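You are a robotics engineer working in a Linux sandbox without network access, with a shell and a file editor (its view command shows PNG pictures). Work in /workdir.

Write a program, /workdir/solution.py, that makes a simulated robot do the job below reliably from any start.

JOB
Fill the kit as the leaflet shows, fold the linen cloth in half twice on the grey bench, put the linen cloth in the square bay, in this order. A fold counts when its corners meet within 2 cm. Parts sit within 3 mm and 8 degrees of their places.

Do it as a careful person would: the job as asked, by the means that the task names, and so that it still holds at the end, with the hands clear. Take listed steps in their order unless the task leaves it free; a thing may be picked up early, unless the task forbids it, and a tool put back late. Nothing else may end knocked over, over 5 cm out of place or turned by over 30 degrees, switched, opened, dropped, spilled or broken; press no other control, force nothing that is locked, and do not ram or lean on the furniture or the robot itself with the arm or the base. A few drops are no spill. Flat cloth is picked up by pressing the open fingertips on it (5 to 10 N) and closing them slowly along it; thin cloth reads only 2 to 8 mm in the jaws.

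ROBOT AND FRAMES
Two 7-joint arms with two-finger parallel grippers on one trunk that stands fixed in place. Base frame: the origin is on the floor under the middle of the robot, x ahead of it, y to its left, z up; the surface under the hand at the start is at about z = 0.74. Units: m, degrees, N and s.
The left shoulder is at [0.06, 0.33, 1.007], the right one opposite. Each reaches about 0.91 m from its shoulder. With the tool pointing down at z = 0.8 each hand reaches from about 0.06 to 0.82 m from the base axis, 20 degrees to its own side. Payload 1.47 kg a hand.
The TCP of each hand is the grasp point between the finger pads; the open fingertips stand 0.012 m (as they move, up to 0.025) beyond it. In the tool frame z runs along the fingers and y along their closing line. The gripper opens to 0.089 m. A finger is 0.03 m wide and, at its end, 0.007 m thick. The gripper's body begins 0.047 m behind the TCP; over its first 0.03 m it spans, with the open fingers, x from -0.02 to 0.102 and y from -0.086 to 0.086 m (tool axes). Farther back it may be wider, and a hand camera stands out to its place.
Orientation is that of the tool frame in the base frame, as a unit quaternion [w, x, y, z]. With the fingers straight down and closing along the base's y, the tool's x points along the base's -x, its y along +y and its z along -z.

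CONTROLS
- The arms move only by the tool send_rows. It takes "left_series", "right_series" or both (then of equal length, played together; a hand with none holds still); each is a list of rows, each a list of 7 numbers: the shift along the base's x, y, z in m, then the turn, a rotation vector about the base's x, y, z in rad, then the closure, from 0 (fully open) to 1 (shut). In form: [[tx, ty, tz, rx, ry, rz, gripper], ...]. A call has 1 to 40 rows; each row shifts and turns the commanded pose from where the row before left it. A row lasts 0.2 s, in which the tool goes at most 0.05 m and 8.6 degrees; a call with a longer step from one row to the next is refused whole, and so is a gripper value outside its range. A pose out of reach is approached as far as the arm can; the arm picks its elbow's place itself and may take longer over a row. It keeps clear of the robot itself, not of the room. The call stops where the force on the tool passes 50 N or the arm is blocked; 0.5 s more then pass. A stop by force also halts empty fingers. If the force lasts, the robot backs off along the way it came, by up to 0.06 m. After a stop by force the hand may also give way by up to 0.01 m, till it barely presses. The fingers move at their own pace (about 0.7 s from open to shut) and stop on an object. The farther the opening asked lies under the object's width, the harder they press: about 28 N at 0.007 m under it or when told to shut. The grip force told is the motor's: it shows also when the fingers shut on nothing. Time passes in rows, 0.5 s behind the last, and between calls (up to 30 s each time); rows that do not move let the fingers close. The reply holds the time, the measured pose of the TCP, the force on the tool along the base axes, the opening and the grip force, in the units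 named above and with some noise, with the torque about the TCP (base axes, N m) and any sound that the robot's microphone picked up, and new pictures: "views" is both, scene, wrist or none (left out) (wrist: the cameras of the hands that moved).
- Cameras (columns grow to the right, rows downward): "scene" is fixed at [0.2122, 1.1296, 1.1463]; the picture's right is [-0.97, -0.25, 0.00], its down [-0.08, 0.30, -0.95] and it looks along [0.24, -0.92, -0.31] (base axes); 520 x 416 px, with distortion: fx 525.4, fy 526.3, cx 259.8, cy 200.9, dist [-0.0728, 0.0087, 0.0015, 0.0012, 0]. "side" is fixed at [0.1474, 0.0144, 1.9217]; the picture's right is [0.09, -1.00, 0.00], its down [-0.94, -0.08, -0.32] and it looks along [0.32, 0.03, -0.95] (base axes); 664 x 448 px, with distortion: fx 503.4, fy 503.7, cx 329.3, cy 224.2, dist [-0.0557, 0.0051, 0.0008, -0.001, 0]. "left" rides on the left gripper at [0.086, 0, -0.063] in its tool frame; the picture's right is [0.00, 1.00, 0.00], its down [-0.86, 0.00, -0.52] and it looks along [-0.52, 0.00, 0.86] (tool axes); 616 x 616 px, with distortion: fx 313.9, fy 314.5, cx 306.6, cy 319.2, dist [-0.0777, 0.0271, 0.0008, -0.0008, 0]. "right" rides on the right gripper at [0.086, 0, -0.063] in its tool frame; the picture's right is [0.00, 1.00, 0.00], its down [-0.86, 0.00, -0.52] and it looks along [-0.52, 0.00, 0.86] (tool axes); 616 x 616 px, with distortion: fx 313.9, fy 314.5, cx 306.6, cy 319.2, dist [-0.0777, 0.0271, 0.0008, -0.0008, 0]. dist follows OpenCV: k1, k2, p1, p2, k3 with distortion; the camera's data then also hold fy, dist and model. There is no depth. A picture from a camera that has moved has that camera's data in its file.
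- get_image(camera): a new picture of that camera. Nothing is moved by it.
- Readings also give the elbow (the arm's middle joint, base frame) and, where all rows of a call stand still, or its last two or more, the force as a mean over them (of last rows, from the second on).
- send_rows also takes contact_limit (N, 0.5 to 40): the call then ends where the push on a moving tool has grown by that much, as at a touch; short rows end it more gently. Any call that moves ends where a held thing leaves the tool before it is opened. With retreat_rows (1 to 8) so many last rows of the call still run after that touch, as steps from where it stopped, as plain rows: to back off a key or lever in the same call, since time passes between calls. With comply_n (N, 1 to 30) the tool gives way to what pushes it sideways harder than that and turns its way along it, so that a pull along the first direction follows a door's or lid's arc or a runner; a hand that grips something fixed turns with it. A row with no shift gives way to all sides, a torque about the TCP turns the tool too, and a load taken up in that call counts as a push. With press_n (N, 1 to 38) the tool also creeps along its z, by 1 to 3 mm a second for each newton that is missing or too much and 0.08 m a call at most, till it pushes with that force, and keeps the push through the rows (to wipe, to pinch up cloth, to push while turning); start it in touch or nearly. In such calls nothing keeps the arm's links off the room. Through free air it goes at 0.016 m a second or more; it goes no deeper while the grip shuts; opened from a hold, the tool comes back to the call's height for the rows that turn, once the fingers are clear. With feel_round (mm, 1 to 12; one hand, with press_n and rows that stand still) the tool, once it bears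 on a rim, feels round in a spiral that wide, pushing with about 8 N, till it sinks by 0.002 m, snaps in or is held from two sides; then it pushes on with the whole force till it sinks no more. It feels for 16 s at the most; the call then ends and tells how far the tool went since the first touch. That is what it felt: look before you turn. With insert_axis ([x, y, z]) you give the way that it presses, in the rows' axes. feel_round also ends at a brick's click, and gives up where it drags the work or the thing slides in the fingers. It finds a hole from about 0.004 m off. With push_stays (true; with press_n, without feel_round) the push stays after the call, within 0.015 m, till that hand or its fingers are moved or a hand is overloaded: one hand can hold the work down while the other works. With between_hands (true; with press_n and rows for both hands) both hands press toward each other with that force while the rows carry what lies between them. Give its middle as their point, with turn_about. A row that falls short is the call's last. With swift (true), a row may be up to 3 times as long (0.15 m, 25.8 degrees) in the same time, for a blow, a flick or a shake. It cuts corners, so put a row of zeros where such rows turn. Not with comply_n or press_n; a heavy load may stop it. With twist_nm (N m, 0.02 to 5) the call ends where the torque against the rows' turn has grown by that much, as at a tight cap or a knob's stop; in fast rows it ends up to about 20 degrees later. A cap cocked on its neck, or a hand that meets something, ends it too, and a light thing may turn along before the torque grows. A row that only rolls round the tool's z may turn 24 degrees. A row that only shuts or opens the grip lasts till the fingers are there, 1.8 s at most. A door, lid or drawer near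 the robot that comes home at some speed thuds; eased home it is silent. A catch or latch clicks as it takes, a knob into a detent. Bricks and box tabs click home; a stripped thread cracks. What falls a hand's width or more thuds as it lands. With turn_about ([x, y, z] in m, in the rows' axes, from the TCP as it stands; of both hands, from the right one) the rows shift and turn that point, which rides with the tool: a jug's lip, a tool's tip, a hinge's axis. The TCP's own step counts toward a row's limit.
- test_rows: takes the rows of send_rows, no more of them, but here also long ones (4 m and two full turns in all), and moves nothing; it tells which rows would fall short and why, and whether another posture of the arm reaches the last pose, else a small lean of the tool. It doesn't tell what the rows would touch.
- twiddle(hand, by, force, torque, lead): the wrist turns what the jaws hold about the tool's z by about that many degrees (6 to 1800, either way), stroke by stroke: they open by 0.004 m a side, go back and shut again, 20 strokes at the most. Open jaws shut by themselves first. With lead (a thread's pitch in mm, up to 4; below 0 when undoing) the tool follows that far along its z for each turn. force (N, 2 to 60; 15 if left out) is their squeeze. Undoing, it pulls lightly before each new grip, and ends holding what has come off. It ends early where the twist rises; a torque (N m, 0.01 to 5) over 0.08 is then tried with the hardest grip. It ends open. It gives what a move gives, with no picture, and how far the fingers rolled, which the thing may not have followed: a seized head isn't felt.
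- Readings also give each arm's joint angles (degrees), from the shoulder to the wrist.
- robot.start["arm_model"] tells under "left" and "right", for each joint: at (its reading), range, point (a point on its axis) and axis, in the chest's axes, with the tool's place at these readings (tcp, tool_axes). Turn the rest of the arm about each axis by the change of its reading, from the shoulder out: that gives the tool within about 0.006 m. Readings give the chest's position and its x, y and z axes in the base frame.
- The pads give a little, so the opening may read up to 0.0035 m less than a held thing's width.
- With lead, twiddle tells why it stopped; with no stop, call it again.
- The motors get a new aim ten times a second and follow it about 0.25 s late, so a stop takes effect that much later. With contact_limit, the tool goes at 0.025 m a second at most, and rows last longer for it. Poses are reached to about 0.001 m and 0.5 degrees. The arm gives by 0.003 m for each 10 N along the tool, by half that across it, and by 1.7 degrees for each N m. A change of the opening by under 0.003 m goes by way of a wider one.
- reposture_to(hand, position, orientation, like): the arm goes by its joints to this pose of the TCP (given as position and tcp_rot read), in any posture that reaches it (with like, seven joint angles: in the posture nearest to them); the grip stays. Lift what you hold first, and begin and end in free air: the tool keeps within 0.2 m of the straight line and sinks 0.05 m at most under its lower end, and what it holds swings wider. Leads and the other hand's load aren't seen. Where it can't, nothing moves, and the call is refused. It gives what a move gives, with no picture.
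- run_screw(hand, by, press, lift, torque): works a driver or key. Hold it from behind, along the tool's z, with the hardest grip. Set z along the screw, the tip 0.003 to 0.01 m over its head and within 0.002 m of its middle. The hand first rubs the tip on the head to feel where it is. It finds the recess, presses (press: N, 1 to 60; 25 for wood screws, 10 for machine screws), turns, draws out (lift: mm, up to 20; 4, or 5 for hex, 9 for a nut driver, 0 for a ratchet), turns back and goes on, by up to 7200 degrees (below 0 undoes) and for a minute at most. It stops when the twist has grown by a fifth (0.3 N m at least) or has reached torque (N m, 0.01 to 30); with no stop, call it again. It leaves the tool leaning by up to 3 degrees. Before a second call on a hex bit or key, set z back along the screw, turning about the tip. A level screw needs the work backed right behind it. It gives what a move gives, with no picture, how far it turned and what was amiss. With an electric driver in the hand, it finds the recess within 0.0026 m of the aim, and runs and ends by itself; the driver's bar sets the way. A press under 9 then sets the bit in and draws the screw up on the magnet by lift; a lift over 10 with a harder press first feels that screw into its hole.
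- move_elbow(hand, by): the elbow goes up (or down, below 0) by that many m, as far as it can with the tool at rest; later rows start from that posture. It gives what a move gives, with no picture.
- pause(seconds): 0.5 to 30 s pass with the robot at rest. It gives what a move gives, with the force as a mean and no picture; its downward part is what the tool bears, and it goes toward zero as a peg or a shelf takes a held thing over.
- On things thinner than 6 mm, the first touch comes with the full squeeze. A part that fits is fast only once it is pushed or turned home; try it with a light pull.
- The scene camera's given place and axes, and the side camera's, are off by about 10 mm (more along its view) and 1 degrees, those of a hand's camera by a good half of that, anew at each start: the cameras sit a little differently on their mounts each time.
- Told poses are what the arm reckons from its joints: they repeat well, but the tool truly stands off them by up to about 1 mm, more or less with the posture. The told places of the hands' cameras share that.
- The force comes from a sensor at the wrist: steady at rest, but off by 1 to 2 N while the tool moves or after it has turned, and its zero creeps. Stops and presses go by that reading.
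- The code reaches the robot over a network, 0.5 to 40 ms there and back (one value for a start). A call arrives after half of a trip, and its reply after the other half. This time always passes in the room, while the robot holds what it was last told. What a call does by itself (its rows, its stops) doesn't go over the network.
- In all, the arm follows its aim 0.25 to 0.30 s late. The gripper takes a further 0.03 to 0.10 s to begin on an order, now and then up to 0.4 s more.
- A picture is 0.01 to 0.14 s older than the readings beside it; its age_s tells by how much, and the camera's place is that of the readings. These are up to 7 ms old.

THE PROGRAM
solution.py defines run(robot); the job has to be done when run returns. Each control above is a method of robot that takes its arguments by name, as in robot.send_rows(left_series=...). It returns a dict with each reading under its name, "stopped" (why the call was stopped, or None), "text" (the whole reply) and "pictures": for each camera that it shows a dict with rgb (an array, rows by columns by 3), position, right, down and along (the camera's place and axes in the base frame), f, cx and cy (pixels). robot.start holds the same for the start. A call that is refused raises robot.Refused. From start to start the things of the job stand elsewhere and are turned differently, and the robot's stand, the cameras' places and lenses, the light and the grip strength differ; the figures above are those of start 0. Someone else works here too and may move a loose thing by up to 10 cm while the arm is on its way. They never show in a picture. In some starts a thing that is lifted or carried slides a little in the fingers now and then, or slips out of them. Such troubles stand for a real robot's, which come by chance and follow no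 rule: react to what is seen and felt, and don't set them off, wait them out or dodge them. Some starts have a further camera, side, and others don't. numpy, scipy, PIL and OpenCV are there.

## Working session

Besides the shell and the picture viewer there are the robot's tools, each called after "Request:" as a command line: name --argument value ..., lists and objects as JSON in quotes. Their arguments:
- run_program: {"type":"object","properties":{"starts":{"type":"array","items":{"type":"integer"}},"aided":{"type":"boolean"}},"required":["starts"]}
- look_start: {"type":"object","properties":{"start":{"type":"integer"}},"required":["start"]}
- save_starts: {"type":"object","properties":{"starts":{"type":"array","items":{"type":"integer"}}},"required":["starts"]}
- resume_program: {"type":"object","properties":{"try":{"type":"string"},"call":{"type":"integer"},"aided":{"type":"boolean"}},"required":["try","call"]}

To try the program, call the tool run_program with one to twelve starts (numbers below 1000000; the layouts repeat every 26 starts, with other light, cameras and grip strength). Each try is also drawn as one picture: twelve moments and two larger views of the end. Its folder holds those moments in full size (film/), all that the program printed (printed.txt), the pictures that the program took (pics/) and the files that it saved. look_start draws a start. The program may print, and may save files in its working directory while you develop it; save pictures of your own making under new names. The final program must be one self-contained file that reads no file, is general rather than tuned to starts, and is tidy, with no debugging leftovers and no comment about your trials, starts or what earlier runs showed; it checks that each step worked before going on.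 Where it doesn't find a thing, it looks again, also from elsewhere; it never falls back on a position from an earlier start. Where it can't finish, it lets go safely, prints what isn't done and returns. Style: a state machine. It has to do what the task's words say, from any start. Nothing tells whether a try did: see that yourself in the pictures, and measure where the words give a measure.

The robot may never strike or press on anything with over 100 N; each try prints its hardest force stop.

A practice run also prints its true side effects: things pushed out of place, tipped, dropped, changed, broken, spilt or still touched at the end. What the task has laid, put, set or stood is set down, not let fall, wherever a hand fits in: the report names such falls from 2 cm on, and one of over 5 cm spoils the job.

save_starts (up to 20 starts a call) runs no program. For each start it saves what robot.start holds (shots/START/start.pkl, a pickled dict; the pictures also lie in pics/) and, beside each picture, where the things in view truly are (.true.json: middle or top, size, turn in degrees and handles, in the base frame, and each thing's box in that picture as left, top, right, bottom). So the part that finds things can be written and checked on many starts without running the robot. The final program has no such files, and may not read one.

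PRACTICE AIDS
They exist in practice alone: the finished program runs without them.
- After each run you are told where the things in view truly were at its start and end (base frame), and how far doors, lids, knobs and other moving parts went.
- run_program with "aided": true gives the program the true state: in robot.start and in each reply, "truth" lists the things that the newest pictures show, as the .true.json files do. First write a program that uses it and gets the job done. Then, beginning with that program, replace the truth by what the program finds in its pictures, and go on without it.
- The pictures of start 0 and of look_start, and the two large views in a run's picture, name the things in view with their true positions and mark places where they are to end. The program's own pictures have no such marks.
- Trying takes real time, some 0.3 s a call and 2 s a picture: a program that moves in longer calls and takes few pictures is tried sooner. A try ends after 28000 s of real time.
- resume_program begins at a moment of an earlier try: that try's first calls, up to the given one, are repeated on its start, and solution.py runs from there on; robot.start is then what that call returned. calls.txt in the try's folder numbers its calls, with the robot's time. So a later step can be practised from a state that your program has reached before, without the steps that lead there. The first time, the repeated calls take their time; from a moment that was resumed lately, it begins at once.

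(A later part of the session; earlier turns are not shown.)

```bash
cd /workdir && cat src/i_folder.py
```

```text
# --------------------------------------------------------------------------
# Handling the cloth
# --------------------------------------------------------------------------

HOLD_OPENING = 0.001
HOVER = 0.08
LOOK_Z = 1.06
FREE_Z = 0.92
TRUNK_FRONT = 0.2
LEFT_STANDBY = (0.36, 0.2)
ATTITUDES = np.array(list(itertools.product((0, 180), range(-60, 61, 15), (0, 15, 30, 42, -15))))
CLOTH_AREAS = ((0.05, -0.38), (0.2, -0.3), (0.2, -0.5), (-0.05, -0.5), (-0.05, -0.28))
DOWNWARD = [0.0, 0.0, -1.0]

# Paths of the nip: distances short of the end, heights, and tilts of the fingers toward the trailing cloth.
FOLD_PATH = ((0.23, 0.16, 35), (0.21, 0.11, 35), (0.158, 0.072, 35), (0.105, 0.051, 35), (0.053, 0.03, 35), (0.0, 0.012, 35))
BAY_PATH = ((0.2, 0.22, 0), (0.2, 0.17, 10), (0.15, 0.13, 25), (0.09, 0.08, 25), (0.04, 0.04, 25), (0.0, 0.012, 25))
FOLD_END = (0.0, -0.30)
TOP_HALF_SHORTER = 0.004
STOW_INSET = 0.03


def parked(hand, kit):
    """Where a hand waits out of the other's way."""
    place = vec(0.36, 0.5) if hand.side == "left" else kit.at(-0.03, -0.42, 0.0)[:2]
    return Way(vec(place, LOOK_Z), tool_frame(-180.0))


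def holds_cloth(hand):
    return hand.closure > 0.98 and max(0.0006, 0.0003 + FULL_OPENING * (1.0 - hand.closure)) < hand.opening < 0.02


def nip_offset(frame):
    """From the TCP to the lowest edge of the shut fingertips."""
    return frame @ vec(-0.015 * np.clip(frame[2, 0] / 0.17, -1.0, 1.0), 0.0, TIP_BEYOND_TCP)


@dataclass
class Pinch:
    """Where a hand takes the cloth, and the way in which the ridge between its pads should run."""
    hand: Hand
    point: np.ndarray
    ridge: float
    opening: float
    flap: float = 0.0  # length of the cloth that it takes up ahead of the nip
    slack: float = 0.0  # by how much the ridge may run askew
    force: float = 7.0
    shift: object = 0.0  # how far the hand goes along the bench from there


@dataclass
class Course:
    """A way to draw hanging cloth out flat: the nips' path, with the fingers' tilt toward the trailing cloth."""
    path: np.ndarray
    tilts: np.ndarray
    back: np.ndarray
    ridge: float
    middle: np.ndarray
    opening: float
    cost: float = 0.0


@dataclass(eq=False)
class Stance:
    """An attitude of a hand (its flip, how far it stands askew, its lean), and its waypoints at a row of places."""
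    hand: Hand
    attitude: np.ndarray
    ways: list
    cost: float

    def way(self, index, lift=0.0, **options):
        return Way(self.ways[index].position + lift * UP, self.ways[index].frame, **options)

    @cached_property
    def skeletons(self):
        return np.array([self.hand.skeleton(way.position, way.frame) for way in (self.ways[0], self.ways[-1])])


@dataclass
class Plan:
    """For each pinch, the hand's stance at it and along the course."""
    cost: float
    pinches: list = None
    course: Course = None
    takes: list = None
    carries: list = None


def crowding(stances):
    """What speaks against the arms standing so at one time."""
    gap = min((norm(one.skeletons[:, None] - other.skeletons[:, :, None]).min()
               for one, other in itertools.combinations(stances, 2)), default=1.0)
    return np.inf if gap < 0.12 else 3.0 * ramp(gap, 0.18, 0.12)


def trailing_path(length, run):
    """The path by which cloth that hangs this long is laid and dragged taut."""
    shares = np.array([1.0, 0.75, 0.5, 0.25, 0.1])
    return [(run + 0.02, length + 0.04, 40.0), *zip(run * shares, length * shares ** 0.8, 40.0 * shares)]


def combing_path(length, run):
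    """Likewise for cloth that is lowered in front of the bench and drawn in over its edge."""
    return [(run, length + 0.06, 25.0), (run, 0.05, 25.0), (0.05, 0.025, 5.0)]


class Planner:
    """Finds how the hands can stand at the cloth and carry it."""

    def __init__(self, scene):
        self.scene, self.kit, self.obstacles = scene, scene.kit, scene.obstacles()

    def has_room(self, stance, opening):
        gaps = np.array([self.scene.gaps(way.position, way.frame, opening, self.obstacles) for way in stance.ways])
        return np.all(gaps > (0.008, -0.003))

    def are_apart(self, stances, opening):
        """Whether grippers that stand so keep clear of each other."""
        return all(self.scene.gaps(one.position, one.frame, opening, gripper_points(other.position, other.frame, opening))[0] > 0.015
                   for one, other in itertools.permutations([stance.ways[0] for stance in stances], 2))

    def course(self, end, yaw, side, path, opening, depth, cost=0.0):
        """A course in the kit's frame; seen from the left hand toward the right one, the cloth trails left (1) or right (-1)."""
        path, back = np.array(path, float), side * heading(yaw + self.kit.yaw)
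        end = self.kit.to_base(end)
        return Course(end + path[:, :2] @ np.array([back, UP]), path[:, 2], back, yaw + self.kit.yaw - 90.0,
                      end + depth / 2 * back, opening, cost)

    def courses(self, depth, width, pinch, best_side=0):
        """Ways to lay cloth of this size on the bench, each with a last stroke over the pinched flap."""
        length, finish = depth - pinch.flap, [(0.015, 0.01, 0.0), (0.0, 0.003, 0.0), (-pinch.opening, 0.0, 0.0)]
        for yaw, (ahead, aside, awkward), side in itertools.product(
                (0, 12, 24, 36), ((0.022, 0.025, 0.0), (0.07, 0.025, 0.5), (0.12, 0.025, 1.0), (0.008, 0.01, 2.0)), (1, -1)):
            half = abs(turn(UP, yaw)) @ vec(depth, width, 0.0) / 2
            middle = vec(BENCH_FRONT + ahead + half[0], BOARD_Y[0] - aside - half[1], BENCH_Z)
            end = middle + (pinch.flap - depth / 2) * side * heading(yaw)
            starts = [(trailing_path(length, length + trail), 0.5 + (0.15 - trail) / 0.04) for trail in (0.15, 0.11, 0.07)]
            if side < 0:
                to_edge = (2 * half[0] + ahead + 0.03) / heading(yaw)[0] - pinch.flap
                starts = [(combing_path(length, to_edge), 0.0), *starts[1:]]
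            for start, cost in starts:
                cost += yaw / 24.0 + awkward + 4.0 * (side == -best_side)
                course = self.course(end, yaw, side, start + finish, pinch.opening, length - pinch.flap, cost)
                if course.path[:, 0].min() - abs(course.back[1]) * width / 2 > TRUNK_FRONT:
                    yield course

    def stances(self, pinch, points, ridge, tilts):
        """The stances in which a hand reaches all the points, tilted as given, with its ridge running this way."""
        hand = pinch.hand
        for attitude in ATTITUDES[abs(ATTITUDES[:, 1]) <= pinch.slack]:
            flip, askew, lean = attitude
            frames = tilts @ tool_frame(ridge + flip + askew, lean)
            ways = [Way(point - nip_offset(frame), frame) for point, frame in zip(points, frames)]
            margin = min(hand.reach_margin(way.position, way.frame) for way in ways)
            if margin > 0.008 and all(hand.can_take(way.position, way.frame) for way in ways):
                yield Stance(hand, attitude, ways, (askew / 40.0) ** 2 + (lean / 40.0) ** 2 + ramp(margin, 0.03, 0.0))

    def takes(self, pinches):
        """The best ways for the hands to stand at their pinches at one time with their costs, a few for each way to face."""
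        options = [[stance for stance in self.stances(pinch, (pinch.point, pinch.point + HOVER * UP, pinch.point + pinch.shift),
                                                      pinch.ridge, [np.eye(3)] * 3)
                    if self.has_room(stance, pinch.opening)] for pinch in pinches]
        pairings = [(sum(stance.cost for stance in stances) + crowding(stances), stances) for stances in itertools.product(*options)]
        chosen, counts = [], Counter()
        for cost, stances in sorted(pairings, key=lambda pairing: pairing[0]):
            flips = tuple(stance.attitude[0] for stance in stances)
            if cost < np.inf and counts[flips] < 15 and self.are_apart(stances, pinches[0].opening):
                counts[flips] += 1
                chosen.append((cost, stances))
        return chosen

    def plan(self, pinches, span, courses):
        """The best way to lay the cloth by pinches that are held this far apart."""
        def strain(take, carry):
            flipped, askew, lean = carry.attitude - take.attitude
            return np.inf if flipped else carry.cost + (askew / 25.0) ** 2 + (lean / 20.0) ** 2

        @lru_cache(maxsize=None)
        def best_carry(take, carries, opening):
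            for carry in sorted(carries, key=lambda carry: strain(take, carry)):
                rolls = [take.hand.roll(stance.ways[0].position, stance.ways[0].frame) for stance in (take, carry)]
                if strain(take, carry) < best.cost and abs(rolls[1] - rolls[0]) < 170.0 and has_room(carry, opening):
                    return strain(take, carry), carry
            return np.inf, None

        choices, best, has_room = self.takes(pinches), Plan(np.inf), lru_cache(maxsize=None)(self.has_room)
        for course in sorted(courses, key=lambda course: course.cost):
            if not choices or course.cost + choices[0][0] > best.cost:
                break
            tilts = np.array([turn(np.cross(course.back, UP), tilt) for tilt in course.tilts])
            options = [tuple(self.stances(pinch, course.path + (index - 0.5) * span * heading(course.ridge), course.ridge, tilts))
                       for index, pinch in enumerate(pinches)]
            for cost, takes in choices:
                costs, carries = zip(*(best_carry(*pair, course.opening) for pair in zip(takes, options)))
                cost += course.cost + sum(costs)
                if cost < best.cost and crowding(carries) < np.inf and self.are_apart(carries, course.opening):
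                    best = Plan(cost, pinches, course, takes, carries)
        return best


class Folder:
    """The steps by which the hands open, fold and carry the cloth."""

    def __init__(self, rig, scene):
        self.rig, self.kit, self.planner = rig, scene.kit, Planner(scene)
        self.cloth, self.areas = None, itertools.cycle(CLOTH_AREAS)
        self.last_seen = self.kit.at(*next(self.areas), BENCH_Z)
        self.back, self.spine, self.doubted = heading(0.0), heading(0.0), False

    # ---- Moves

    def hands_at_work(self):
        left, right = self.rig.left, self.rig.right
        return [left, right] if self.kit.from_base(left.position)[1] < KIT_Y[1] else [right]

    def rise(self, hand, closure=None):
        hand.move(Way(vec(hand.position[:2], max(hand.position[2], FREE_Z)), closure=closure))

    def approach(self, pinches, stances):
        """Bring the fingers over their pinches; the left arm, which may reach under the right one, is never the higher."""
        for pinch, stance in zip(pinches[::-1], stances[::-1]):
            hand = pinch.hand
            self.rise(hand, closure_for(pinch.opening))
            high = hand.within_reach(stance.way(0, FREE_Z - stance.ways[0].position[2]), 0.008)
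            if hand is self.rig.right:
                hand.travel(high)
            else:
                hand.travel(Way(vec(LEFT_STANDBY, LOOK_Z), tool_frame(-200.0)))
                hand.move(high)
        self.rig.together({stance.hand: [stance.way(0, HOVER)] for stance in stances})

    def withdraw_left(self):
        left, right = self.rig.left, self.rig.right
        if left in self.hands_at_work():
            homeward = 0.04 * heading(bearing(left.shoulder - left.position))
            with suppress(Trouble):
                self.rig.together({left: [Way(left.position + 0.04 * UP + homeward)], right: [Way(right.position + 0.06 * UP)]})
            left.travel(Way(vec(LEFT_STANDBY, LOOK_Z), tool_frame(-200.0)))
        if norm(left.position - parked(left, self.kit).position) > 0.02:
            left.move(parked(left, self.kit))

    def check_unmoved(self, pinch):
        """Raise if the cloth no longer lies as it did; a second doubt in a row is put down to the camera's slant."""
        try:
            moved = self.cloth.map.has_moved(ClothMap.of_bench(pinch.hand.look(), self.kit), pinch.point)
        except Trouble:
            moved = True
        self.doubted = moved and not self.doubted
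        if self.doubted:
            raise Trouble("the cloth has moved")

    def check_held(self, pinches):
        if not all(holds_cloth(pinch.hand) for pinch in pinches):
            raise Trouble("the cloth is not in the fingers")

    def press(self, pinches, stances, *ways):
        """Set the open fingertips on the cloth, and keep them pressed on it through the waypoints."""
        downs = {}
        for pinch, stance in zip(pinches, stances):
            down = stance.way(0, 0.005, step=0.015)
            down.position += (TIP_BEYOND_TCP - tip_beyond(pinch.opening)) * down.frame[:, 2]
            downs[pinch.hand] = [down]
        self.rig.together(downs)
        self.rig.together({pinch.hand: ways for pinch in pinches}, press_n=pinches[0].force, insert_axis=DOWNWARD)

    def reach_for(self, plan):
        if plan.course is None:
            raise Trouble("the hands cannot get at the cloth")
        self.approach(plan.pinches, plan.takes)
        if self.cloth:
            self.check_unmoved(plan.pinches[-1])

    def pinch(self, plan):
        """Press the open fingertips on the cloth and close them slowly along it."""
        closing = Way(closure=closure_for(HOLD_OPENING), rows=int(plan.pinches[0].opening / 0.0035))
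        self.press(plan.pinches, plan.takes, Way(rows=6), closing, Way(rows=3))

    def gather(self, plan):
        """Pinch two layers: two wide strokes heap up both, and the fingers shut before the lower one creeps out."""
        hand, opening = plan.pinches[0].hand, plan.pinches[0].opening
        self.press(plan.pinches, plan.takes, Way(rows=8), Way(closure=closure_for(0.04), rows=16), Way(rows=2))
        hand.move(Way(hand.position + 0.012 * UP, rows=2), Way(closure=closure_for(opening), rows=4))
        self.press(plan.pinches, plan.takes, Way(rows=8), Way(closure=closure_for(0.03), rows=19), Way(rows=2),
                   Way(closure=1.0), Way(rows=3))

    def carry(self, plan, last=None):
        """Lift what is pinched and draw it out along the course."""
        self.check_held(plan.pinches)
        self.rig.together({take.hand: [take.way(0, HOVER, step=0.015), carry.way(0, step=0.02), Way(rows=5)]
                           for take, carry in zip(plan.takes, plan.carries)})
        self.check_held(plan.pinches)
        self.back, self.last_seen = plan.course.back, plan.course.middle
        self.rig.together({carry.hand: [replace(way, step=0.015) for way in carry.ways[1:last]] for carry in plan.carries})

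    def lay(self, plan):
        """Pinch the cloth, draw it out, and stroke the pinched ridges down."""
        self.reach_for(plan)
        self.pinch(plan)
        self.carry(plan, -1)
        self.rig.together({carry.hand: [Way(closure=closure_for(plan.course.opening), rows=3), Way(rows=2),
                                        carry.way(-1, step=0.008), Way(rows=2), carry.way(-1, HOVER, step=0.02)]
                           for carry in plan.carries})
        self.withdraw_left()

    def slip_off(self, plan):
        """Open the slanting fingers and draw them back from the cloth."""
        hand = plan.pinches[0].hand
        clear = hand.position - 0.065 * hand.frame[:, 2]
        hand.move(Way(closure=closure_for(plan.course.opening), rows=6), Way(rows=2), Way(clear, step=0.008), Way(clear + 0.05 * UP))

    def slide(self, strokes):
        """Press shut fingers on the cloth and draw it along; each stroke is a hand, a point and a shift."""
        pinches = [Pinch(hand, self.on_surface(point), bearing(shift) + 90.0, 0.004, slack=60.0, shift=shift)
                   for hand, point, shift in strokes]
        choices = self.planner.takes(pinches)
        if not choices:
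            raise Trouble("the hands cannot get at the cloth")
        stances = choices[0][1]
        self.approach(pinches, stances)
        self.rig.together({stance.hand: [stance.way(0, 0.004, step=0.015)] for stance in stances})
        self.rig.together({hand: [Way(rows=8), Way(hand.position + shift, step=0.003), Way(rows=3)] for hand, _, shift in strokes},
                          press_n=6.0, insert_axis=DOWNWARD)
        self.rig.together({hand: [Way(hand.position + HOVER * UP, step=0.02)] for hand, _, _ in strokes})
        self.withdraw_left()

    def let_go(self):
        """Lower the cloth to the bench if it hangs, open the fingers and lift the hands clear."""
        hands = self.hands_at_work()
        middle = np.mean([hand.position for hand in hands], 0)
        if any(holds_cloth(hand) for hand in hands) and middle[2] > RIM_Z + 0.03:
            self.last_seen = self.on_free_bench(middle, 0.16)
            across = (self.last_seen - middle) * (1, 1, 0)
            for shift in (across, (BENCH_Z + 0.06 - middle[2]) * UP):
                with suppress(Trouble):
                    self.rig.together({hand: [Way(hand.position + shift, step=0.01)] for hand in hands}, contact_limit=8.0)
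        self.rig.together({hand: [Way(closure=min(hand.closure, closure_for(0.035)), rows=3), Way(rows=2)] for hand in hands})
        lift = max(0.0, FREE_Z - 0.04 - min(hand.position[2] for hand in hands))
        with suppress(Trouble):
            self.rig.together({hand: [Way(hand.position + lift * UP, step=0.02)] for hand in hands})
        self.withdraw_left()

    # ---- Looks

    def on_surface(self, point, thickness=0.0):
        return vec(point[:2], self.kit.surface(point) + thickness)

    def on_free_bench(self, point, margin):
        """The nearest place on the bench right of the kit that lies this far from its ends."""
        x, y, _ = self.kit.from_base(point)
        return self.kit.at(np.clip(x, BENCH_FRONT + margin / 2, 0.25), np.clip(y, BENCH_END + margin, BOARD_Y[0] - margin / 2), BENCH_Z)

    def look(self):
        """See the cloth from three sides; where it does not show, the next look goes elsewhere."""
        hand, views, yaws = self.rig.right, [], (-110.0, -180.0, -250.0)
        place, self.last_seen = self.last_seen, self.kit.at(*next(self.areas), BENCH_Z)
        self.rise(hand, 0.0)
        for yaw in yaws if hand.roll(hand.position, hand.frame) > 0 else yaws[::-1]:
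            hand.travel(hand.within_reach(viewpoint(self.on_free_bench(place, 0.15), 0.32, yaw, 15.0, 12.0)))
            views.append(hand.look())
        self.cloth = Cloth(views, self.kit)
        self.last_seen = self.cloth.map.middle
        if norm(self.on_free_bench(self.last_seen, 0.15) - self.on_free_bench(place, 0.15)) > 0.09:
            raise Trouble("the cloth lies at the edge of the pictures")

    @property
    def box(self):
        return self.cloth.map.box(self.back)

    def is_open(self):
        return self.cloth.map.lies_flat(self.box, CLOTH_SIDE, CLOTH_SIDE, 0.03)

    def is_folded_once(self):
        return self.cloth.map.lies_flat(self.box, CLOTH_SIDE / 2, CLOTH_SIDE, (0.016, 0.024))

    def is_folded_twice(self):
        return self.cloth.map.lies_flat(self.box, CLOTH_SIDE / 2, CLOTH_SIDE / 2, 0.03)

    def look_into_bay(self):
        hand, self.cloth = self.rig.right, None
        self.rise(hand, 0.0)
        hand.travel(hand.within_reach(viewpoint(self.kit.at(*BAY_MIDDLE, FLOOR_Z), 0.25, -150.0, 10.0, 12.0)))
        return ClothMap.of_bay(hand.look(), self.kit)

    def is_stowed(self, packet):
        """Whether the cloth in the bay lies within it and is still folded."""
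        places = self.kit.from_base(packet.outline)[:, :2]
        inside = np.all(abs(places - BAY_MIDDLE) < BAY_X[1] + 0.008)
        return inside and packet.lies_flat(packet.box(heading(self.kit.yaw)), CLOTH_SIDE / 2, CLOTH_SIDE / 2, 0.03)

    # ---- Opening

    def corner_pinch(self, hand, corner, edge, sign):
        along, across = corner.edges[edge], corner.edges[1 - edge]
        return Pinch(hand, self.on_surface(corner.tip + 0.017 * along + 0.014 * across), bearing(sign * along), 0.035, 0.03, 45.0)

    def neighbour_corners(self):
        """Pinches at the two corners that most likely end one edge, or None."""
        def joining_edge(corner, other):
            if corner.striped:
                return int(not other.striped)
            return int(np.argmax(corner.edges @ (other.tip - corner.tip)))

        best, least = None, 0.12
        for pair in itertools.combinations(self.cloth.corners[:6], 2):
            merit = np.prod([corner.score if corner.striped else 0.55 * corner.score ** 3 for corner in pair])
            if merit > least and 0.09 < norm(pair[0].tip - pair[1].tip) < CLOTH_SIDE + 0.015:
                best, least = sorted(pair, key=lambda corner: norm(corner.tip - self.rig.left.shoulder)), merit
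        return best and [self.corner_pinch(self.rig.left, best[0], joining_edge(*best), 1),
                         self.corner_pinch(self.rig.right, best[1], joining_edge(*best[::-1]), -1)]

    def plan_opening(self, pinches):
        return self.planner.plan(pinches, 0.23, self.planner.courses(CLOTH_SIDE, CLOTH_SIDE, pinches[0]))

    def draw_near(self, pinch):
        """Slide the corner of a pinch toward the left hand."""
        corner = min(self.cloth.corners, key=lambda corner: norm(corner.tip - pinch.point))
        point = corner.tip + 0.035 * corner.inward
        toward = self.kit.at(BENCH_FRONT + 0.06, BOARD_Y[0] - 0.06, BENCH_Z) - vec(point[:2], BENCH_Z)
        self.slide([(self.rig.right, point, min(0.06, norm(toward)) * unit(toward))])

    def drape(self, point, ridge):
        """Lift the cloth by one point and draw it out lengthwise, so that other corners come to lie free."""
        pinch = Pinch(self.rig.right, self.on_surface(point), ridge, 0.035, 0.03, 60.0)
        courses = list(self.planner.courses(1.38 * CLOTH_SIDE, CLOTH_SIDE, pinch))
        self.lay(min((self.planner.plan([replace(pinch, ridge=ridge + flip)], 0.0, courses) for flip in (0.0, 180.0)),
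                     key=lambda plan: plan.cost))

    def drape_by_corner(self):
        """Drape the cloth by a clear-cut corner that lies far from its middle or, if it lies slim, far from its long axis."""
        cloth, box = self.cloth, self.box
        weights = np.array([box.back * (box.depth < 2.2 * box.width), box.across * (box.width < 2.2 * box.depth)])
        corner = max(cloth.corners, key=lambda corner: corner.score * norm(weights @ (corner.tip - box.middle)) ** 2, default=None)
        if corner is None:
            self.drape(cloth.map.middle, 0.0)
        else:
            self.drape(corner.tip + 0.022 * corner.inward, bearing(corner.inward) + 90.0)

    # ---- Folding

    def square(self):
        """Laid cloth is askew; stretch its shorter diagonal, by a little more since it springs back."""
        corners = self.cloth.map.quadrangle(self.box)
        short, long = sorted((corners[0::2], corners[1::2]), key=lambda ends: norm(ends[0] - ends[1]))
        stretch = min(0.04, (norm(long[0] - long[1]) - norm(short[0] - short[1])) / np.sqrt(2.0) + 0.015)
        left, right = sorted(short, key=lambda corner: norm(corner - self.rig.left.shoulder))
        self.slide([(hand, corner - 0.05 * outward, stretch / 2 * outward) for hand, corner, outward in
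                    ((self.rig.left, left, unit(left - right)), (self.rig.right, right, unit(right - left)))])

    def fold_once(self):
        """Lift the open cloth by its middle line and lay it with the half that trailed on top."""
        box, points = self.box, []
        for end in (-1.0, 1.0):
            local = (self.cloth.map.outline - box.at(0.0, end)) @ np.array([box.back, end * box.across]).T
            back = np.median(local[(local[:, 0] > 0.05) & (abs(local[:, 1] + 0.03) < 0.015), 0]) - CLOTH_SIDE / 2
            across = np.median(local[(abs(local[:, 0] - back) < 0.02) & (local[:, 1] > -0.05), 1]) - 0.012
            points.append(box.at(0.0, end) + back * box.back + across * end * box.across)
        left, right = sorted(points, key=lambda point: norm(point - self.rig.left.shoulder))
        pinches = [Pinch(hand, point, bearing(right - left), 0.04, 0.02) for hand, point in ((self.rig.left, left), (self.rig.right, right))]
        side = int(np.sign(np.cross(right - left, box.back)[2]))
        self.lay(self.planner.plan(pinches, norm(right - left), self.planner.courses(CLOTH_SIDE / 2, CLOTH_SIDE, pinches[0], side)))

    def fold_twice(self):
        """Lift both layers by their middle and lay them with the right half on top."""
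        box = self.box
        along = box.across * -np.sign(box.across[1])
        pinch = Pinch(self.rig.right, box.middle + TOP_HALF_SHORTER * along, bearing(along) - 90.0, 0.088, force=9.0)
        course = self.planner.course(vec(FOLD_END, BENCH_Z), -90.0, 1, FOLD_PATH, 0.035, CLOTH_SIDE / 3)
        plan = self.planner.plan([pinch], 0.0, [course])
        self.spine = turn(UP, course.ridge - pinch.ridge) @ -box.back
        self.reach_for(plan)
        self.gather(plan)
        self.carry(plan)
        self.slip_off(plan)

    def stow(self):
        """Lift the folded cloth by the corner where its creases meet, and draw it into the bay."""
        box = self.box
        side = np.sign(self.spine @ box.across)
        inward = unit(box.back - side * box.across)
        pinch = Pinch(self.rig.right, self.on_surface(box.at(-1.0, side) + STOW_INSET * inward, 0.01), bearing(inward) - 90.0, 0.04, force=8.0)
        end = vec(BAY_MIDDLE, FLOOR_Z) - (0.087 - STOW_INSET) * heading(-45.0)
        plan = self.planner.plan([pinch], 0.0, [self.planner.course(end, -45.0, 1, BAY_PATH, 0.03, 0.0)])
        self.reach_for(plan)
        self.pinch(plan)
        self.carry(plan)
        self.slip_off(plan)
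```

```bash
cd /workdir && for f in devlib m0 m1 r0 r1 r5 r8 r9 r10; do echo "#### $f"; cat dev/$f.py; done; cat off.py
```

```text
#### devlib
# ---- development helpers ----
import pickle, time
np.set_printoptions(precision=4, suppress=True, linewidth=200)
TRUTH = {}
_note = Rig.note
def _note2(self, reply):
    for t in reply.get('truth') or []: TRUTH[t['name']] = t
    o = [l for l in reply['text'].split('\n') if not l.startswith(('left_', 'right_', 'chest', 't:', 'taken')) and 'joints allow' not in l and 'as much as was asked' not in l and 'stops so far' not in l and 'it sank and' not in l]
    if o: print('  !', reply.get('t'), o)
    return _note(self, reply)
Rig.note = _note2
LOG = []
_vinit = View.__init__
def _vinit2(self, picture, hand):
    _vinit(self, picture, hand)
    st = hand.rig.state
    if getattr(hand.rig, 'logging', True):
        pic = {k: v for k, v in picture.items() if k != 'rgb'}
        pic['png'] = cv2.imencode('.png', self.rgb)[1]
        LOG.append(dict(pic=pic, side=hand.side, tag=TAG[0], err=hand.mount_error.copy(), truth={t['name']: t for t in st.get('truth') or []},
                        state={k: v for k, v in st.items() if k not in ('pictures', 'truth', 'text')}))
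View.__init__ = _vinit2
TAG = ['']
def dump():
    pickle.dump(LOG, open('log.pkl', 'wb'))
def devrig(robot):
    rig = Rig(robot); rig.note(robot.start); return rig
def tr(name): return np.array(TRUTH[name]['centre'])
def own(tag=None, rig=None):
    c = TRUTH['linen cloth']
    if tag: print(tag, c['own_corners'], c['lies_open'], c['top_z'])
    return np.array(c['own_corners'])
def joints(h): print('  J', h.side, h.rig.state['t'], h.reading('joint angles'), 'elbow', h.reading('elbow'), 'err', np.round(h.measured()[0] - h.position, 4))
import builtins
_lines=[]
def print(*a,**k):
    import io; b=io.StringIO(); builtins.print(*a,file=b,**k); _lines.append(b.getvalue())
    open('dev.txt','w').write(''.join(_lines))
#### m0
# cloth statistics
def mm(x): return np.round(np.asarray(x)*1000).astype(int).tolist()
def ms(x): return ','.join(map(str,mm(x)))
def spread(C): return norm(C[:,None]-C).max()
def pplan(p,kit):
    d=lambda s:','.join(map(str,s.attitude.tolist())); c=p.course
    return 'none' if c is None else f"c{p.cost:.1f} b{bearing(c.back):.0f} "+' '.join(d(a)+'>'+d(b) for a,b in zip(p.takes,p.carries))
def wrapm(cls,name,before=None,after=None):
    f=getattr(cls,name)
    def g(self,*a,**k):
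        if before: before(self,*a,**k)
        r=f(self,*a,**k)
        if after: after(self,r,*a,**k)
        return r
    setattr(cls,name,g)
def has(): return 'linen cloth' in TRUTH
def peek(h): return View(h.rig.note(h.rig.robot.get_image(camera=h.side))['pictures'][h.side],h)
def stack(back,z=0.741):
    C=own(); D=C-C.mean(0); return f'S{spread(C)*1000:.0f} b {ms(D@back)} s {ms(D@np.cross(back,UP))} z {ms(C[:,2]-z)}'
def _looked(F,r):
    m=F.cloth.map; b=F.box; s=f'  a{m.area/CLOTH_SIDE**2:.2f} {b.depth*1000:.0f}x{b.width*1000:.0f} f{m.area/b.depth/b.width:.2f}'
    if not has(): print(s); return
    C=own()
    if F.is_open():
        Q=m.quadrangle(b); Q=Q[[norm(Q-c).argmin() for c in C]]; sk=lambda C:(norm(C[0]-C[2])-norm(C[1]-C[3]))/2**.5*1000
        print(s,'skew %.0f true %.0f'%(sk(Q),sk(C)),'err',ms(norm(Q-C)))
    elif 0.45<m.area/CLOTH_SIDE**2<0.6 and b.depth<0.17:
        o=np.argsort(C@b.across); P=[sorted(o[:2]),sorted(o[2:])]
        print(s,'STRIP',' '.join(f'{i}{j} al {mm((C[i]-C[j])@b.across)} bk {mm((C[i]-C[j])@b.back)}' for i,j in P),'z',ms(C[:,2]-0.741))
    elif spread(C)<0.08: print(s,'PACKET',stack(b.back))
    else: print(s,' '.join(f"{'S' if k.striped else 'p'}{k.score*100:.0f}/c{norm(C-k.tip).argmin()}:{norm(C-k.tip).min()*1000:.0f}" for k in F.cloth.corners[:4]))
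wrapm(Folder,'look',after=_looked)
def _carry(F,p,last=None):
    s=''
    if has() and len(p.pinches)==1 and p.pinches[0].opening>0.08:
        h=p.pinches[0].hand; peek(h); s=' legs '+ms((own()-h.position)@heading(p.pinches[0].ridge+90))
    print('  ',pplan(p,F.kit),'jaw',' '.join(f'{q.hand.opening*1000:.1f}' for q in p.pinches)+s)
wrapm(Folder,'carry',before=_carry)
def _st(F,r,packet):
    b=packet.box(heading(F.kit.yaw)); P=F.kit.from_base(packet.outline)[:,:2]-BAY_MIDDLE
    s=f'  bay {r} {b.depth*1000:.0f}x{b.width*1000:.0f} f{packet.area/b.depth/b.width:.2f} {ms(P.min(0))} {ms(P.max(0))}'
    if has(): s+=f" FINAL {stack(heading(-45),FLOOR_Z)} at {ms((F.kit.from_base(own().mean(0))[:2]-BAY_MIDDLE))}"
    print(s)
wrapm(Folder,'is_stowed',after=_st)
QUIET=('next_part','put_part','find_cloth','sight_left','sight_right','check_bay')
def spy(job):
    for st in State:
        n=st.name.lower()
        if hasattr(job,n):
            def wrapf(f,n):
                def g():
                    TAG[0]=n+(' '+job.part.name if job.part else '')
                    if n not in QUIET: print(round(job.rig.state['t']),TAG[0])
                    return f()
                return g
            setattr(job,n,wrapf(getattr(job,n),n))
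def main(robot,prepare=None):
    np.set_printoptions(precision=1)
    job=Job(robot); job.rig.note(robot.start)
    if prepare: prepare(job)
    spy(job)
    try: job.run(); print('END',round(job.rig.state['t']))
    except Exception:
        import traceback; print(traceback.format_exc()[-900:])
    finally: dump()
def cloth_only(job,most=14):
    def sr():
        job.rig.left.travel(parked(job.rig.left,None)); kit=job.sight(job.rig.right); sc=Scene(job.rig,kit)
        print('CAL',repr((kit.middle.round(5).tolist(),round(float(kit.yaw),3),job.rig.right.mount_error.round(5).tolist(),job.rig.right.colour_cast.round(3).tolist())))
        for p in LEAFLET: sc.placements[p]=standing(p,kit.at(*p.pocket,SEAT_Z))
        job.folder=Folder(job.rig,sc); return State.FIND_CLOTH
    job.sight_right=sr; job.check_kit=lambda: State.END
    RULES[State.FIND_CLOTH]=(most,State.FIND_CLOTH)
#### m1
def prep(job):
    cloth_only(job,8)
    def cb():
        job.folder.is_stowed(job.folder.look_into_bay()); return State.END
    def f2():
        job.folder.fold_twice(); return State.STOW_CLOTH
    job.check_bay=cb; job.fold_twice=f2
def run(robot): main(robot,prep)
#### r0
def resume(robot):
    np.set_printoptions(precision=1)
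    job=Job(robot); rig=job.rig; rig.note(robot.start)
    kit=Kit(np.array(CAL[0]),CAL[1]); rig.right.mount_error=np.array(CAL[2]); rig.right.colour_cast=np.array(CAL[3])
    sc=Scene(rig,kit)
    for p in LEAFLET: sc.placements[p]=standing(p,kit.at(*p.pocket,SEAT_Z))
    job.folder=Folder(rig,sc); return job,job.folder,rig.right
def guarded(f):
    def g(robot):
        try: f(robot)
        except Exception:
            import traceback; print(traceback.format_exc()[-700:])
        finally: dump()
    return g
def peek(h): return View(h.rig.note(h.rig.robot.get_image(camera=h.side))['pictures'][h.side],h)
def tbox():
    C=own(); m=np.array(TRUTH['linen cloth']['centre']); u=unit((C[2]+C[3]-C[0]-C[1])*(1,1,0)); b=np.cross(UP,u); b*=np.sign(b@(C.mean(0)-m))
    return Box(vec((C.mean(0)-0.065*b)[:2],BENCH_Z),b,0.14,0.28)
def ends(tag,box,h):
    peek(h); C=own()-box.middle; print(f'  {tag} {h.opening*1000:.1f}',mm(C@box.across),'depth',mm(C@box.back),'top',mm(TRUTH['linen cloth']['top_z']-0.74))
def hang(tag,box,h):
    h.rig.wait(0.8); peek(h); C=own()-(h.position+nip_offset(h.frame)); print(f'  {tag} {h.opening*1000:.1f} len',mm(np.sqrt(np.maximum(norm(C)**2-0.065**2,0))),'z',mm(-C[:,2]),'depth',mm(C@box.back),'side',mm(C@box.across))
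DOWN=dict(insert_axis=[0.0,0.0,-1.0])
def tips(M,fr,h,o): return Way(M+h*UP-nip_offset(fr)+(TIP_BEYOND_TCP-tip_beyond(o))*fr[:,2],fr,closure_for(o),step=0.015)
#### r1
def gather(R,box,strokes,snap=0.03,force=9.0,shift=0.0,log=False,op=0.088,hold=0.0):
    fr=min([tool_frame(bearing(box.back)+s) for s in (0,180)],key=lambda f:abs(R.roll(box.middle,f))); M=box.middle+shift*box.back
    R.move(Way(vec(R.position[:2],max(R.position[2],0.85))),Way(M+0.1*UP,fr,closure_for(op)),tips(M,fr,0.006,op))
    for o in strokes:
        R.move(Way(rows=8),Way(closure=closure_for(o),rows=int((op-o)/0.003)),Way(rows=2),press_n=force,**DOWN)
        if log: ends('gathered',box,R)
        R.move(Way(R.position+0.012*UP,rows=2),Way(R.position+0.012*UP,closure=closure_for(op),rows=4),tips(M,fr,0.006,op))
    R.move(Way(rows=8),Way(closure=closure_for(snap),rows=int((op-snap)/0.003)),Way(rows=2),press_n=force,**DOWN)
    if log: ends('gathered',box,R)
    R.move(Way(closure=closure_for(hold)),Way(rows=3),press_n=force,**DOWN); ends('shut',box,R)
    R.move(Way(R.position+0.08*UP,step=0.015),Way(R.position+0.15*UP,step=0.02)); hang('hang',box,R)
def nways(R,end,back,path,ridge=None,step=0.015):
    ways=[]
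    for d,h,t in path:
        fr=min([tool_frame(bearing(back)+s) for s in (90,-90)],key=lambda f:norm(to_rotvec(f@R.frame.T))) if ridge is None else tool_frame(ridge)
        f=turn(np.cross(back,UP),t)@fr; ways.append(Way(end+d*back+h*UP-nip_offset(f),f,step=step))
    return ways
def rel(tag,h,back,shot=True):
    if shot: peek(h)
    C=own(); D=C-C.mean(0); print(f'  {tag} {h.opening*1000:.1f} S{spread(C)*1000:.0f} back',mm(D@back),'side',mm(D@np.cross(back,UP)),'z',mm(C[:,2]-0.741),'top',mm(TRUTH['linen cloth']['top_z']-0.74),TRUTH['linen cloth']['lies_open'])
def laydown(F,R,L,tilt=35,low=0.012,endx=0.0):
    back=heading(F.kit.yaw-90); end=F.kit.at(endx,-0.30,BENCH_Z); run=0.21
    w=nways(R,end,back,[(run+0.02,L+0.07,tilt),(run,L+0.02,tilt),(run*.75,L*.8,tilt),(run*.5,L*.57,tilt),(run*.25,L*.33,tilt),(0,low,tilt)])
    R.move(w[0],Way(rows=4),*w[1:]); rel('down',R,back)
    p=w[-1].position-0.07*w[-1].frame[:,2]
    R.move(Way(closure=closure_for(0.035),rows=6),Way(rows=2),Way(p,step=0.008),Way(p+0.05*UP))
    R.move(R.within_reach(viewpoint(end+0.04*back,0.22,-180,10,12))); R.move(Way(closure=0.0),Way(rows=2)); rel('free',R,back); F.back=back
    return ClothMap.of_bench(peek(R),F.kit)
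def ostow(F,R,m,inset=0.03,op=0.04,high=0.06,force=8,tilt=25):
    box=m.box(F.back); C=own().mean(0); s=np.sign((C-box.middle)@box.across); O=box.at(-1,-s); back=unit(box.at(1,s)-O); N=O+inset*back
    print('  box',mm([box.depth,box.width]))
    fr=min([tool_frame(bearing(back)+a) for a in (90,-90)],key=lambda f:abs(R.roll(N,f)))
    R.move(Way(N+0.1*UP,fr,closure_for(op)),tips(N,fr,0.016,op))
    R.move(Way(rows=10),Way(closure=closure_for(HOLD_OPENING),rows=int(op/0.003)),Way(rows=3),press_n=force,**DOWN); rel('held',R,F.back)
    k=F.kit; to=k.at(*BAY_MIDDLE,FLOOR_Z); bk=unit(heading(k.yaw-90)+np.sign(back[0])*heading(k.yaw)); end=to-(0.099-inset-0.012)*bk
    R.move(Way(R.position+0.04*UP-0.02*back,step=0.01),Way(R.position+0.2*UP,step=0.02),Way(rows=3)); rel('hang',R,F.back)
    w=nways(R,end,bk,[(0.2,0.22,0),(0.2,0.17,10),(0.15,0.13,tilt),(0.09,0.08,tilt),(0.04,0.04,tilt),(0,0.012,tilt)])
    R.move(w[0],Way(rows=4),*w[1:]); rel('down',R,F.back)
    p=w[-1].position-0.06*w[-1].frame[:,2]
    R.move(Way(closure=closure_for(0.03),rows=6),Way(rows=2),Way(p,step=0.008),Way(p+0.05*UP))
    R.move(R.within_reach(viewpoint(to,0.22,-180,10,12))); R.move(Way(closure=0.0),Way(rows=2)); rel('bay',R,F.back)
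#### r5
def show(tag,R,back,z=0.741):
    peek(R); print(f'  {tag} {R.opening*1000:.1f}',stack(back,z),'top',mm(TRUTH['linen cloth']['top_z']-0.74))
def pad_pose(P,fr,o):
    return P-fr@vec(0,-np.sign(fr[2,1])*o/2,tip_beyond(o))
def regrip(F,R,tilt=40,op=0.03,depth=0.002,side=0.0,hold=0.0,rise=0.0,ahead=0.0,rows=10,drag=0.05,end_tilt=15,stop=0.066,scoop=((0.004,0.008),(0.016,0.008)),fix=1.0):
    b=F.box; back=b.back; m=F.cloth.map
    loc=(m.outline-b.middle)@np.array([back,b.across]).T
    near=(abs(loc[:,1]-side)<0.015)&(loc[:,0]<0); front=b.middle+np.median(loc[near,0])*back+side*b.across
    fr=turn(np.cross(back,UP),tilt)@min([tool_frame(bearing(back)+s) for s in (90,-90)],key=lambda f:abs(R.roll(front,f)))
    P=front+depth*back+(0.0005+0.0075*np.sin(np.radians(tilt)))*UP
    at=pad_pose(P,fr,op)
    R.travel(Way(at-0.01*back+0.12*UP,fr))
    R.move(Way(at-0.008*back+0.02*UP,closure=closure_for(op),step=0.02),Way(at-0.008*back,step=0.01),Way(at,step=0.004),Way(rows=2)); show('at',R,back)
    R.move(*[Way(at+a*back+h*UP,step=0.002) for a,h in scoop],Way(rows=2)); show('scooped',R,back)
    at=R.position; shut=pad_pose(P+scoop[-1][0]*back+scoop[-1][1]*UP,fr,0.002)
    R.move(Way(at+fix*(shut-at),closure=closure_for(hold),rows=rows),Way(rows=3)); show('shut',R,back)
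    k=F.kit; bk=heading(k.yaw-90); end=k.at(*BAY_MIDDLE,FLOOR_Z)-stop*bk
    nip=R.position+nip_offset(R.frame)
    R.move(Way(R.position+(BENCH_Z+drag-nip[2])*UP-0.025*back,step=0.005)); show('up',R,back)
    w=nways(R,end,bk,[(0.14,BENCH_Z+drag-FLOOR_Z,30),(0.05,BENCH_Z+drag-FLOOR_Z-0.005,end_tilt),(0.0,0.012,end_tilt)],step=0.01)
    R.move(*w); show('down',R,back,FLOOR_Z)
    p=w[-1].position-0.04*w[-1].frame[:,2]
    R.move(Way(closure=closure_for(0.016),rows=4),Way(rows=2),Way(p,step=0.006),Way(p+0.05*UP))
    R.move(R.within_reach(viewpoint(k.at(*BAY_MIDDLE,FLOOR_Z),0.22,-180,10,12))); R.move(Way(closure=0.0),Way(rows=2)); show('bay',R,back,FLOOR_Z)
    print(mm(k.from_base(own())[:,:2]-BAY_MIDDLE))
@guarded
def run(robot):
    job,F,R=resume(robot); F.back=heading(-90); F.last_seen=F.kit.at(0,-0.35,BENCH_Z); F.look(); print(ARG); regrip(F,R,**ARG)
#### r8
def fold_on_rim(F,over=0.02,endx=0.02):
    box,points=F.box,[]
    for end in (-1.0,1.0):
        local=(F.cloth.map.outline-box.at(0.0,end))@np.array([box.back,end*box.across]).T
        back=np.median(local[(local[:,0]>0.05)&(abs(local[:,1]+0.03)<0.015),0])-CLOTH_SIDE/2
        across=np.median(local[(abs(local[:,0]-back)<0.02)&(local[:,1]>-0.05),1])-0.012
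        points.append(box.at(0.0,end)+back*box.back+across*end*box.across)
    left,right=sorted(points,key=lambda p:norm(p-F.rig.left.shoulder)); span=norm(right-left)
    pinches=[Pinch(h,p,bearing(right-left),0.04,0.02) for h,p in ((F.rig.left,left),(F.rig.right,right))]
    run=endx-BENCH_FRONT+0.03
    path=[(run,0.175,25.0),(run,0.06,25.0),(0.05,0.03,5.0),(0.015,0.015,0.0),(0.0,0.008,0.0),(-0.04,0.008,0.0)]
    c=F.planner.course(vec(endx,BAY_Y[0]+over-0.012-span/2,RIM_Z),0.0,-1,path,0.04,0.115)
    plan=F.planner.plan(pinches,span,[c]); R=plan.carries[1]
    for i,w in enumerate(R.ways): w.position=w.position+(0,1,1,1,1,1)[i]*(vec(0,0.012,0)-(0,0.5,1,1.1,1.15,1.2)[i]*0.032*UP)
    F.lay(plan)
@guarded
def run(robot):
    job,F,R=resume(robot); F.back=heading(180); F.last_seen=F.kit.at(0.0,-0.36,BENCH_Z); F.look()
    fold_on_rim(F,**ARG)
    R.travel(R.within_reach(viewpoint(F.kit.at(-0.04,-0.25,BENCH_Z),0.25,-180,15,12))); R.look(); print(mm(F.kit.from_base(own())-[0,0,0.741]))
    R.travel(R.within_reach(viewpoint(F.kit.at(-0.04,-0.16,RIM_Z),0.16,-90,55,12))); R.look()
#### r9
def show(tag,R,u,v,o):
    peek(R); C=own()-o; print(f'  {tag} {R.opening*1000:.1f} al',ms(C@u),'ac',ms(C@v),'z',ms(own()[:,2]-0.741),'top',mm(TRUTH['linen cloth']['top_z']-0.74),f'S{spread(C)*1000:.0f}')
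def pad_pose(P,fr,o):
    return P-fr@vec(0,-np.sign(fr[2,1])*o/2,tip_beyond(o))
def rimturn(F,R,tilt0=45,op=0.03,depth=0.008,side=0.066,tilt=20,high=0.11,short=0.016,low=0.012,back=0.0,mid=0.0,wide=0.04):
    R.move(Way(R.position+0.06*UP)); peek(R); C=own(); o=np.argsort(C[:,1]); A,B=C[o[2:]].mean(0),C[o[:2]].mean(0); u=unit((B-A)*(1,1,0)); v=np.cross(UP,u); O=vec(B[:2],BENCH_Z)
    show('flat',R,u,v,O); E=A+side*v
    f0=min([tool_frame(bearing(u)+s) for s in (90,-90)],key=lambda f:abs(R.roll(E,f))); fr=turn(np.cross(u,UP),tilt0)@f0
    at=pad_pose(vec((E+depth*u)[:2],BENCH_Z+0.025),fr,op)
    R.travel(Way(at-0.025*u+0.1*UP,fr))
    R.move(Way(at-0.02*u+0.02*UP,closure=closure_for(op),step=0.02),Way(at-0.018*u,step=0.01),Way(at,step=0.005),Way(rows=2)); show('at',R,u,v,O)
    R.move(Way(closure=1.0,rows=8),Way(rows=3)); show('shut',R,u,v,O)
    nip=R.position+nip_offset(R.frame); H=O-0.133*u+side*v; r0=(H-nip)@u; a0=np.degrees(np.arctan2(nip[2]-BENCH_Z,r0)); r0=norm(H-nip); ways=[]
    for a in (40,65,90,115,140,165,180):
        s=(a-a0)/(180-a0); r=r0+(0.133-short-r0)*s
        p=H+(-r*np.cos(np.radians(a))+mid*np.sin(np.radians(a)))*u+(high*np.sin(np.radians(a))+low*s*s)*UP
        if a==165: p=p+back*u
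        f=turn(np.cross(u,UP),tilt0*(1-s)-tilt*s)@f0; ways.append(Way(p-nip_offset(f),f,step=0.01))
    R.move(*ways[:3],Way(rows=2)); show('high',R,u,v,O)
    R.move(*ways[3:],Way(rows=2)); show('down',R,u,v,O)
    R.move(Way(R.position+(wide/2-0.003)*R.frame[:,1]*np.sign(R.frame[2,1]),closure=closure_for(wide),rows=6),Way(rows=2)); show('open',R,u,v,O)
    R.move(Way(R.position-0.03*R.frame[:,2],step=0.006),Way(R.position-0.03*R.frame[:,2]+0.05*UP,step=0.01))
    R.move(R.within_reach(viewpoint(H+0.07*u,0.2,-180,10,12))); R.move(Way(closure=0.0),Way(rows=2)); show('free',R,u,v,O)
@guarded
def run(robot):
    job,F,R=resume(robot); print(ARG); rimturn(F,R,**ARG)
#### r10
@guarded
def run(robot):
    job,F,R=resume(robot); peek(R); K=np.array(TRUTH['linen cloth']['corners']); print(K); o=np.argsort(K[:,1])[2:]; M,O=sorted(K[o],key=lambda p:p[0]); C=own().mean(0)
    for P,yaw,sl in ((M,0,72),(O,-180,68),(C,-25,70),((M+O)/2,-90,65)):
        w=viewpoint(vec(P[:2],0.745),0.12,yaw,sl,25); print(R.reach_margin(w.position,w.frame),gripper_points(w.position,w.frame,0.088)[:,2].min())
        try: R.travel(Way(w.position+0.1*UP,w.frame)); R.move(w); R.look(); R.move(Way(w.position+0.1*UP))
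        except Trouble as t: print(t)
# offline helpers: load library and logged views
import pickle,glob,cv2,numpy as np,types,sys
src=''.join(open(f).read() for f in sorted(glob.glob('/workdir/src/*.py')))
open('/tmp/libcat.py','w').write(src)
sys.path.insert(0,'/tmp'); sys.dont_write_bytecode=True
from libcat import *
np.set_printoptions(precision=4,suppress=True,linewidth=200)
class FakeRig(Rig):
    def __init__(s,state):
        s.state=state; s.left,s.right=Hand(s,'left'),Hand(s,'right')
def views(path,tags=None,side=None):
    if not path.endswith('.pkl'): path=f'/workdir/runs/{path}/log.pkl'
    out=[]
    for l in pickle.load(open(path,'rb')):
        if tags and l['tag'] not in tags: continue
        if side and l['side']!=side: continue
        rig=FakeRig(l['state']); h=getattr(rig,l['side']); h.mount_error=l['err']
        pic=dict(l['pic']); pic['rgb']=cv2.imdecode(pic['png'],1)
        v=View(pic,h); v.truth=l['truth']; v.tag=l['tag']; v.rig=rig; out.append(v)
    return out
def save(name,ims,cols=3,w=None):
    ims=[np.ascontiguousarray(i) for i in ims]
    if w: ims=[cv2.resize(i,(w,int(i.shape[0]*w/i.shape[1])),interpolation=cv2.INTER_AREA if w<i.shape[1] else cv2.INTER_CUBIC) for i in ims]
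    H=max(i.shape[0] for i in ims); W=max(i.shape[1] for i in ims)
    ims=[np.pad(i if i.ndim==3 else np.dstack([i]*3),((0,H-i.shape[0]),(0,W-i.shape[1]),(0,0))) for i in ims]
    while len(ims)%cols: ims.append(ims[0]*0)
    cv2.imwrite(f'/workdir/v/{name}.png',np.vstack([np.hstack(ims[i:i+cols]) for i in range(0,len(ims),cols)])[:,:,::-1])
import os
def calibrated(run,tags=None):
    """left views of a survey run with calibration applied"""
    f=f'/workdir/runs/{run}/cal.pkl'
    V=views(run,side='left')
    if os.path.exists(f): mid,yaw,err=pickle.load(open(f,'rb')); kit=Kit(mid,yaw)
    else:
        W=[v for v in V if v.tag in('over','lkit')]; K=np.array(W[1].truth['class kit']['centre'])
        kit,err=calibrate(W,K+[0,0.09,0]); pickle.dump((kit.middle,kit.yaw,err),open(f,'wb'))
    T={}
    for v in V: v.calibrate(err); T.update(v.truth)
    cast=colour_cast([v for v in V if v.tag=='lkit'],kit)
    for v in V: v.hand.colour_cast=cast
    return [v for v in V if not tags or v.tag in tags],kit,T

def draw(v,pls,scale=1,im=None):
    if im is None: im=cv2.resize(v.rgb,None,fx=scale,fy=scale,interpolation=cv2.INTER_CUBIC)
    for p in pls:
        if p is None: continue
        pts,_,sh=outline(p.part.shape,p.middle,p.axis,v)
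        for q in v.project(pts[sh]): cv2.circle(im,tuple(((q+0.5)*scale-0.5).round().astype(int)),1 if scale>1 else 0,(0,255,0),-1)
    return im

def logged(run):
    """views of a Job run with calibration and cast as the program had them, and the kit"""
    V=views(run); K=None
    W=[v for v in V if v.tag.startswith('find_kit') and v.hand.side=='left']
    f=f'/workdir/runs/{run}/cal.pkl'
    if os.path.exists(f): mid,yaw,err=pickle.load(open(f,'rb')); kit=Kit(mid,yaw)
    else:
        kit,err=calibrate(W[-5:],np.array(W[-1].truth['class kit']['centre'])+[0,0.09,0]); pickle.dump((kit.middle,kit.yaw,err),open(f,'wb'))
    for v in W: v.calibrate(err)
    cast=colour_cast(W[-5:],kit); T={}
    for v in V:
        if v.hand.side=='left': v.hand.colour_cast=cast
        T.update(v.truth); v.all=dict(T)
    return V,kit
def P(n): return [q for q in LEAFLET if q.name.startswith(n)][0]
def closeup(v,pl,half=0.06,size=480,dots=True):
    c=v.project(pl.middle); r=half*v.focal[0]/((pl.middle-v.place)@v.axes[:,2]); k=size/(2*r)
    M=np.array([[k,0,size/2-k*c[0]],[0,k,size/2-k*c[1]]]); im=cv2.warpAffine(v.rgb,M,(size,size),flags=cv2.INTER_CUBIC)
    if dots:
        pts,out,sh=outline(pl.part.shape,pl.middle,pl.axis,v)
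        f=edge_fit(pl.part,*(v.sample(v.tones,pts+w*out) for w in(-1.5,1.5)))
        for q,ff in zip(v.project(pts[sh]),f[sh]): cv2.circle(im,tuple((M@[*q,1]).round().astype(int)),2,(int(255*(1-ff)),int(255*ff),0),-1)
    return im

def top(v,c,half=0.16,cell=0.001,z=0.741,marks=True):
    s=-np.arange(-half,half,cell); g=level_grid(c[0]+s,c[1]+s,z); im=v.sample(v.rgb,g).copy()
    if marks and 'linen cloth' in v.truth:
        for i,q in enumerate(v.truth['linen cloth']['own_corners']):
            r=v.on_level(v.project(np.array(q)),z); p=(int(round((c[1]+half-r[1])/cell)),int(round((c[0]+half-r[0])/cell)))
            cv2.circle(im,p,2,(255,0,0),-1); cv2.putText(im,str(i),(p[0]+5,p[1]),0,0.45,(255,255,0),1)
    return im

def kit_of(run):
    for v in views(run):
        if 'class kit' in v.truth: return Kit(np.array(v.truth['class kit']['centre'][:2]),0.0)
def drawmap(cl,v,half=0.16,cell=0.0008,text='',least=0.15):
    m=cl.map; c=m.middle; im=top(v,c,half,cell); f=lambda r:(int(round((c[1]+half-r[1])/cell)),int(round((c[0]+half-r[0])/cell)))
    for q in m.outline[::3]: cv2.circle(im,f(q),0,(0,255,0),-1)
    for k in cl.corners:
        if k.score>least:
            col=(0,255,255) if k.striped else (255,0,255)
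            for e in k.edges: cv2.line(im,f(k.tip),f(k.tip+0.015*e),col,1)
            cv2.putText(im,f'{k.score*100:.0f}/{(k.tip[2]-BENCH_Z)*1000:.0f}',f(k.tip-0.014*k.inward+[-0.004,0.02,0]),0,0.45,col,1)
    cv2.putText(im,text,(5,20),0,0.6,(255,255,0),2)
    return im
def pplan(p,kit):
    d=lambda s:tuple(s.attitude.tolist())
    c=p.course
    return 'none' if c is None else f"cost {p.cost:.1f} back {bearing(c.back):.0f} n{len(c.path)} c{c.cost:.1f} end {kit.from_base(c.path[-2])[:2].round(2)} {[(d(a),d(b)) for a,b in zip(p.takes,p.carries)]}"
```

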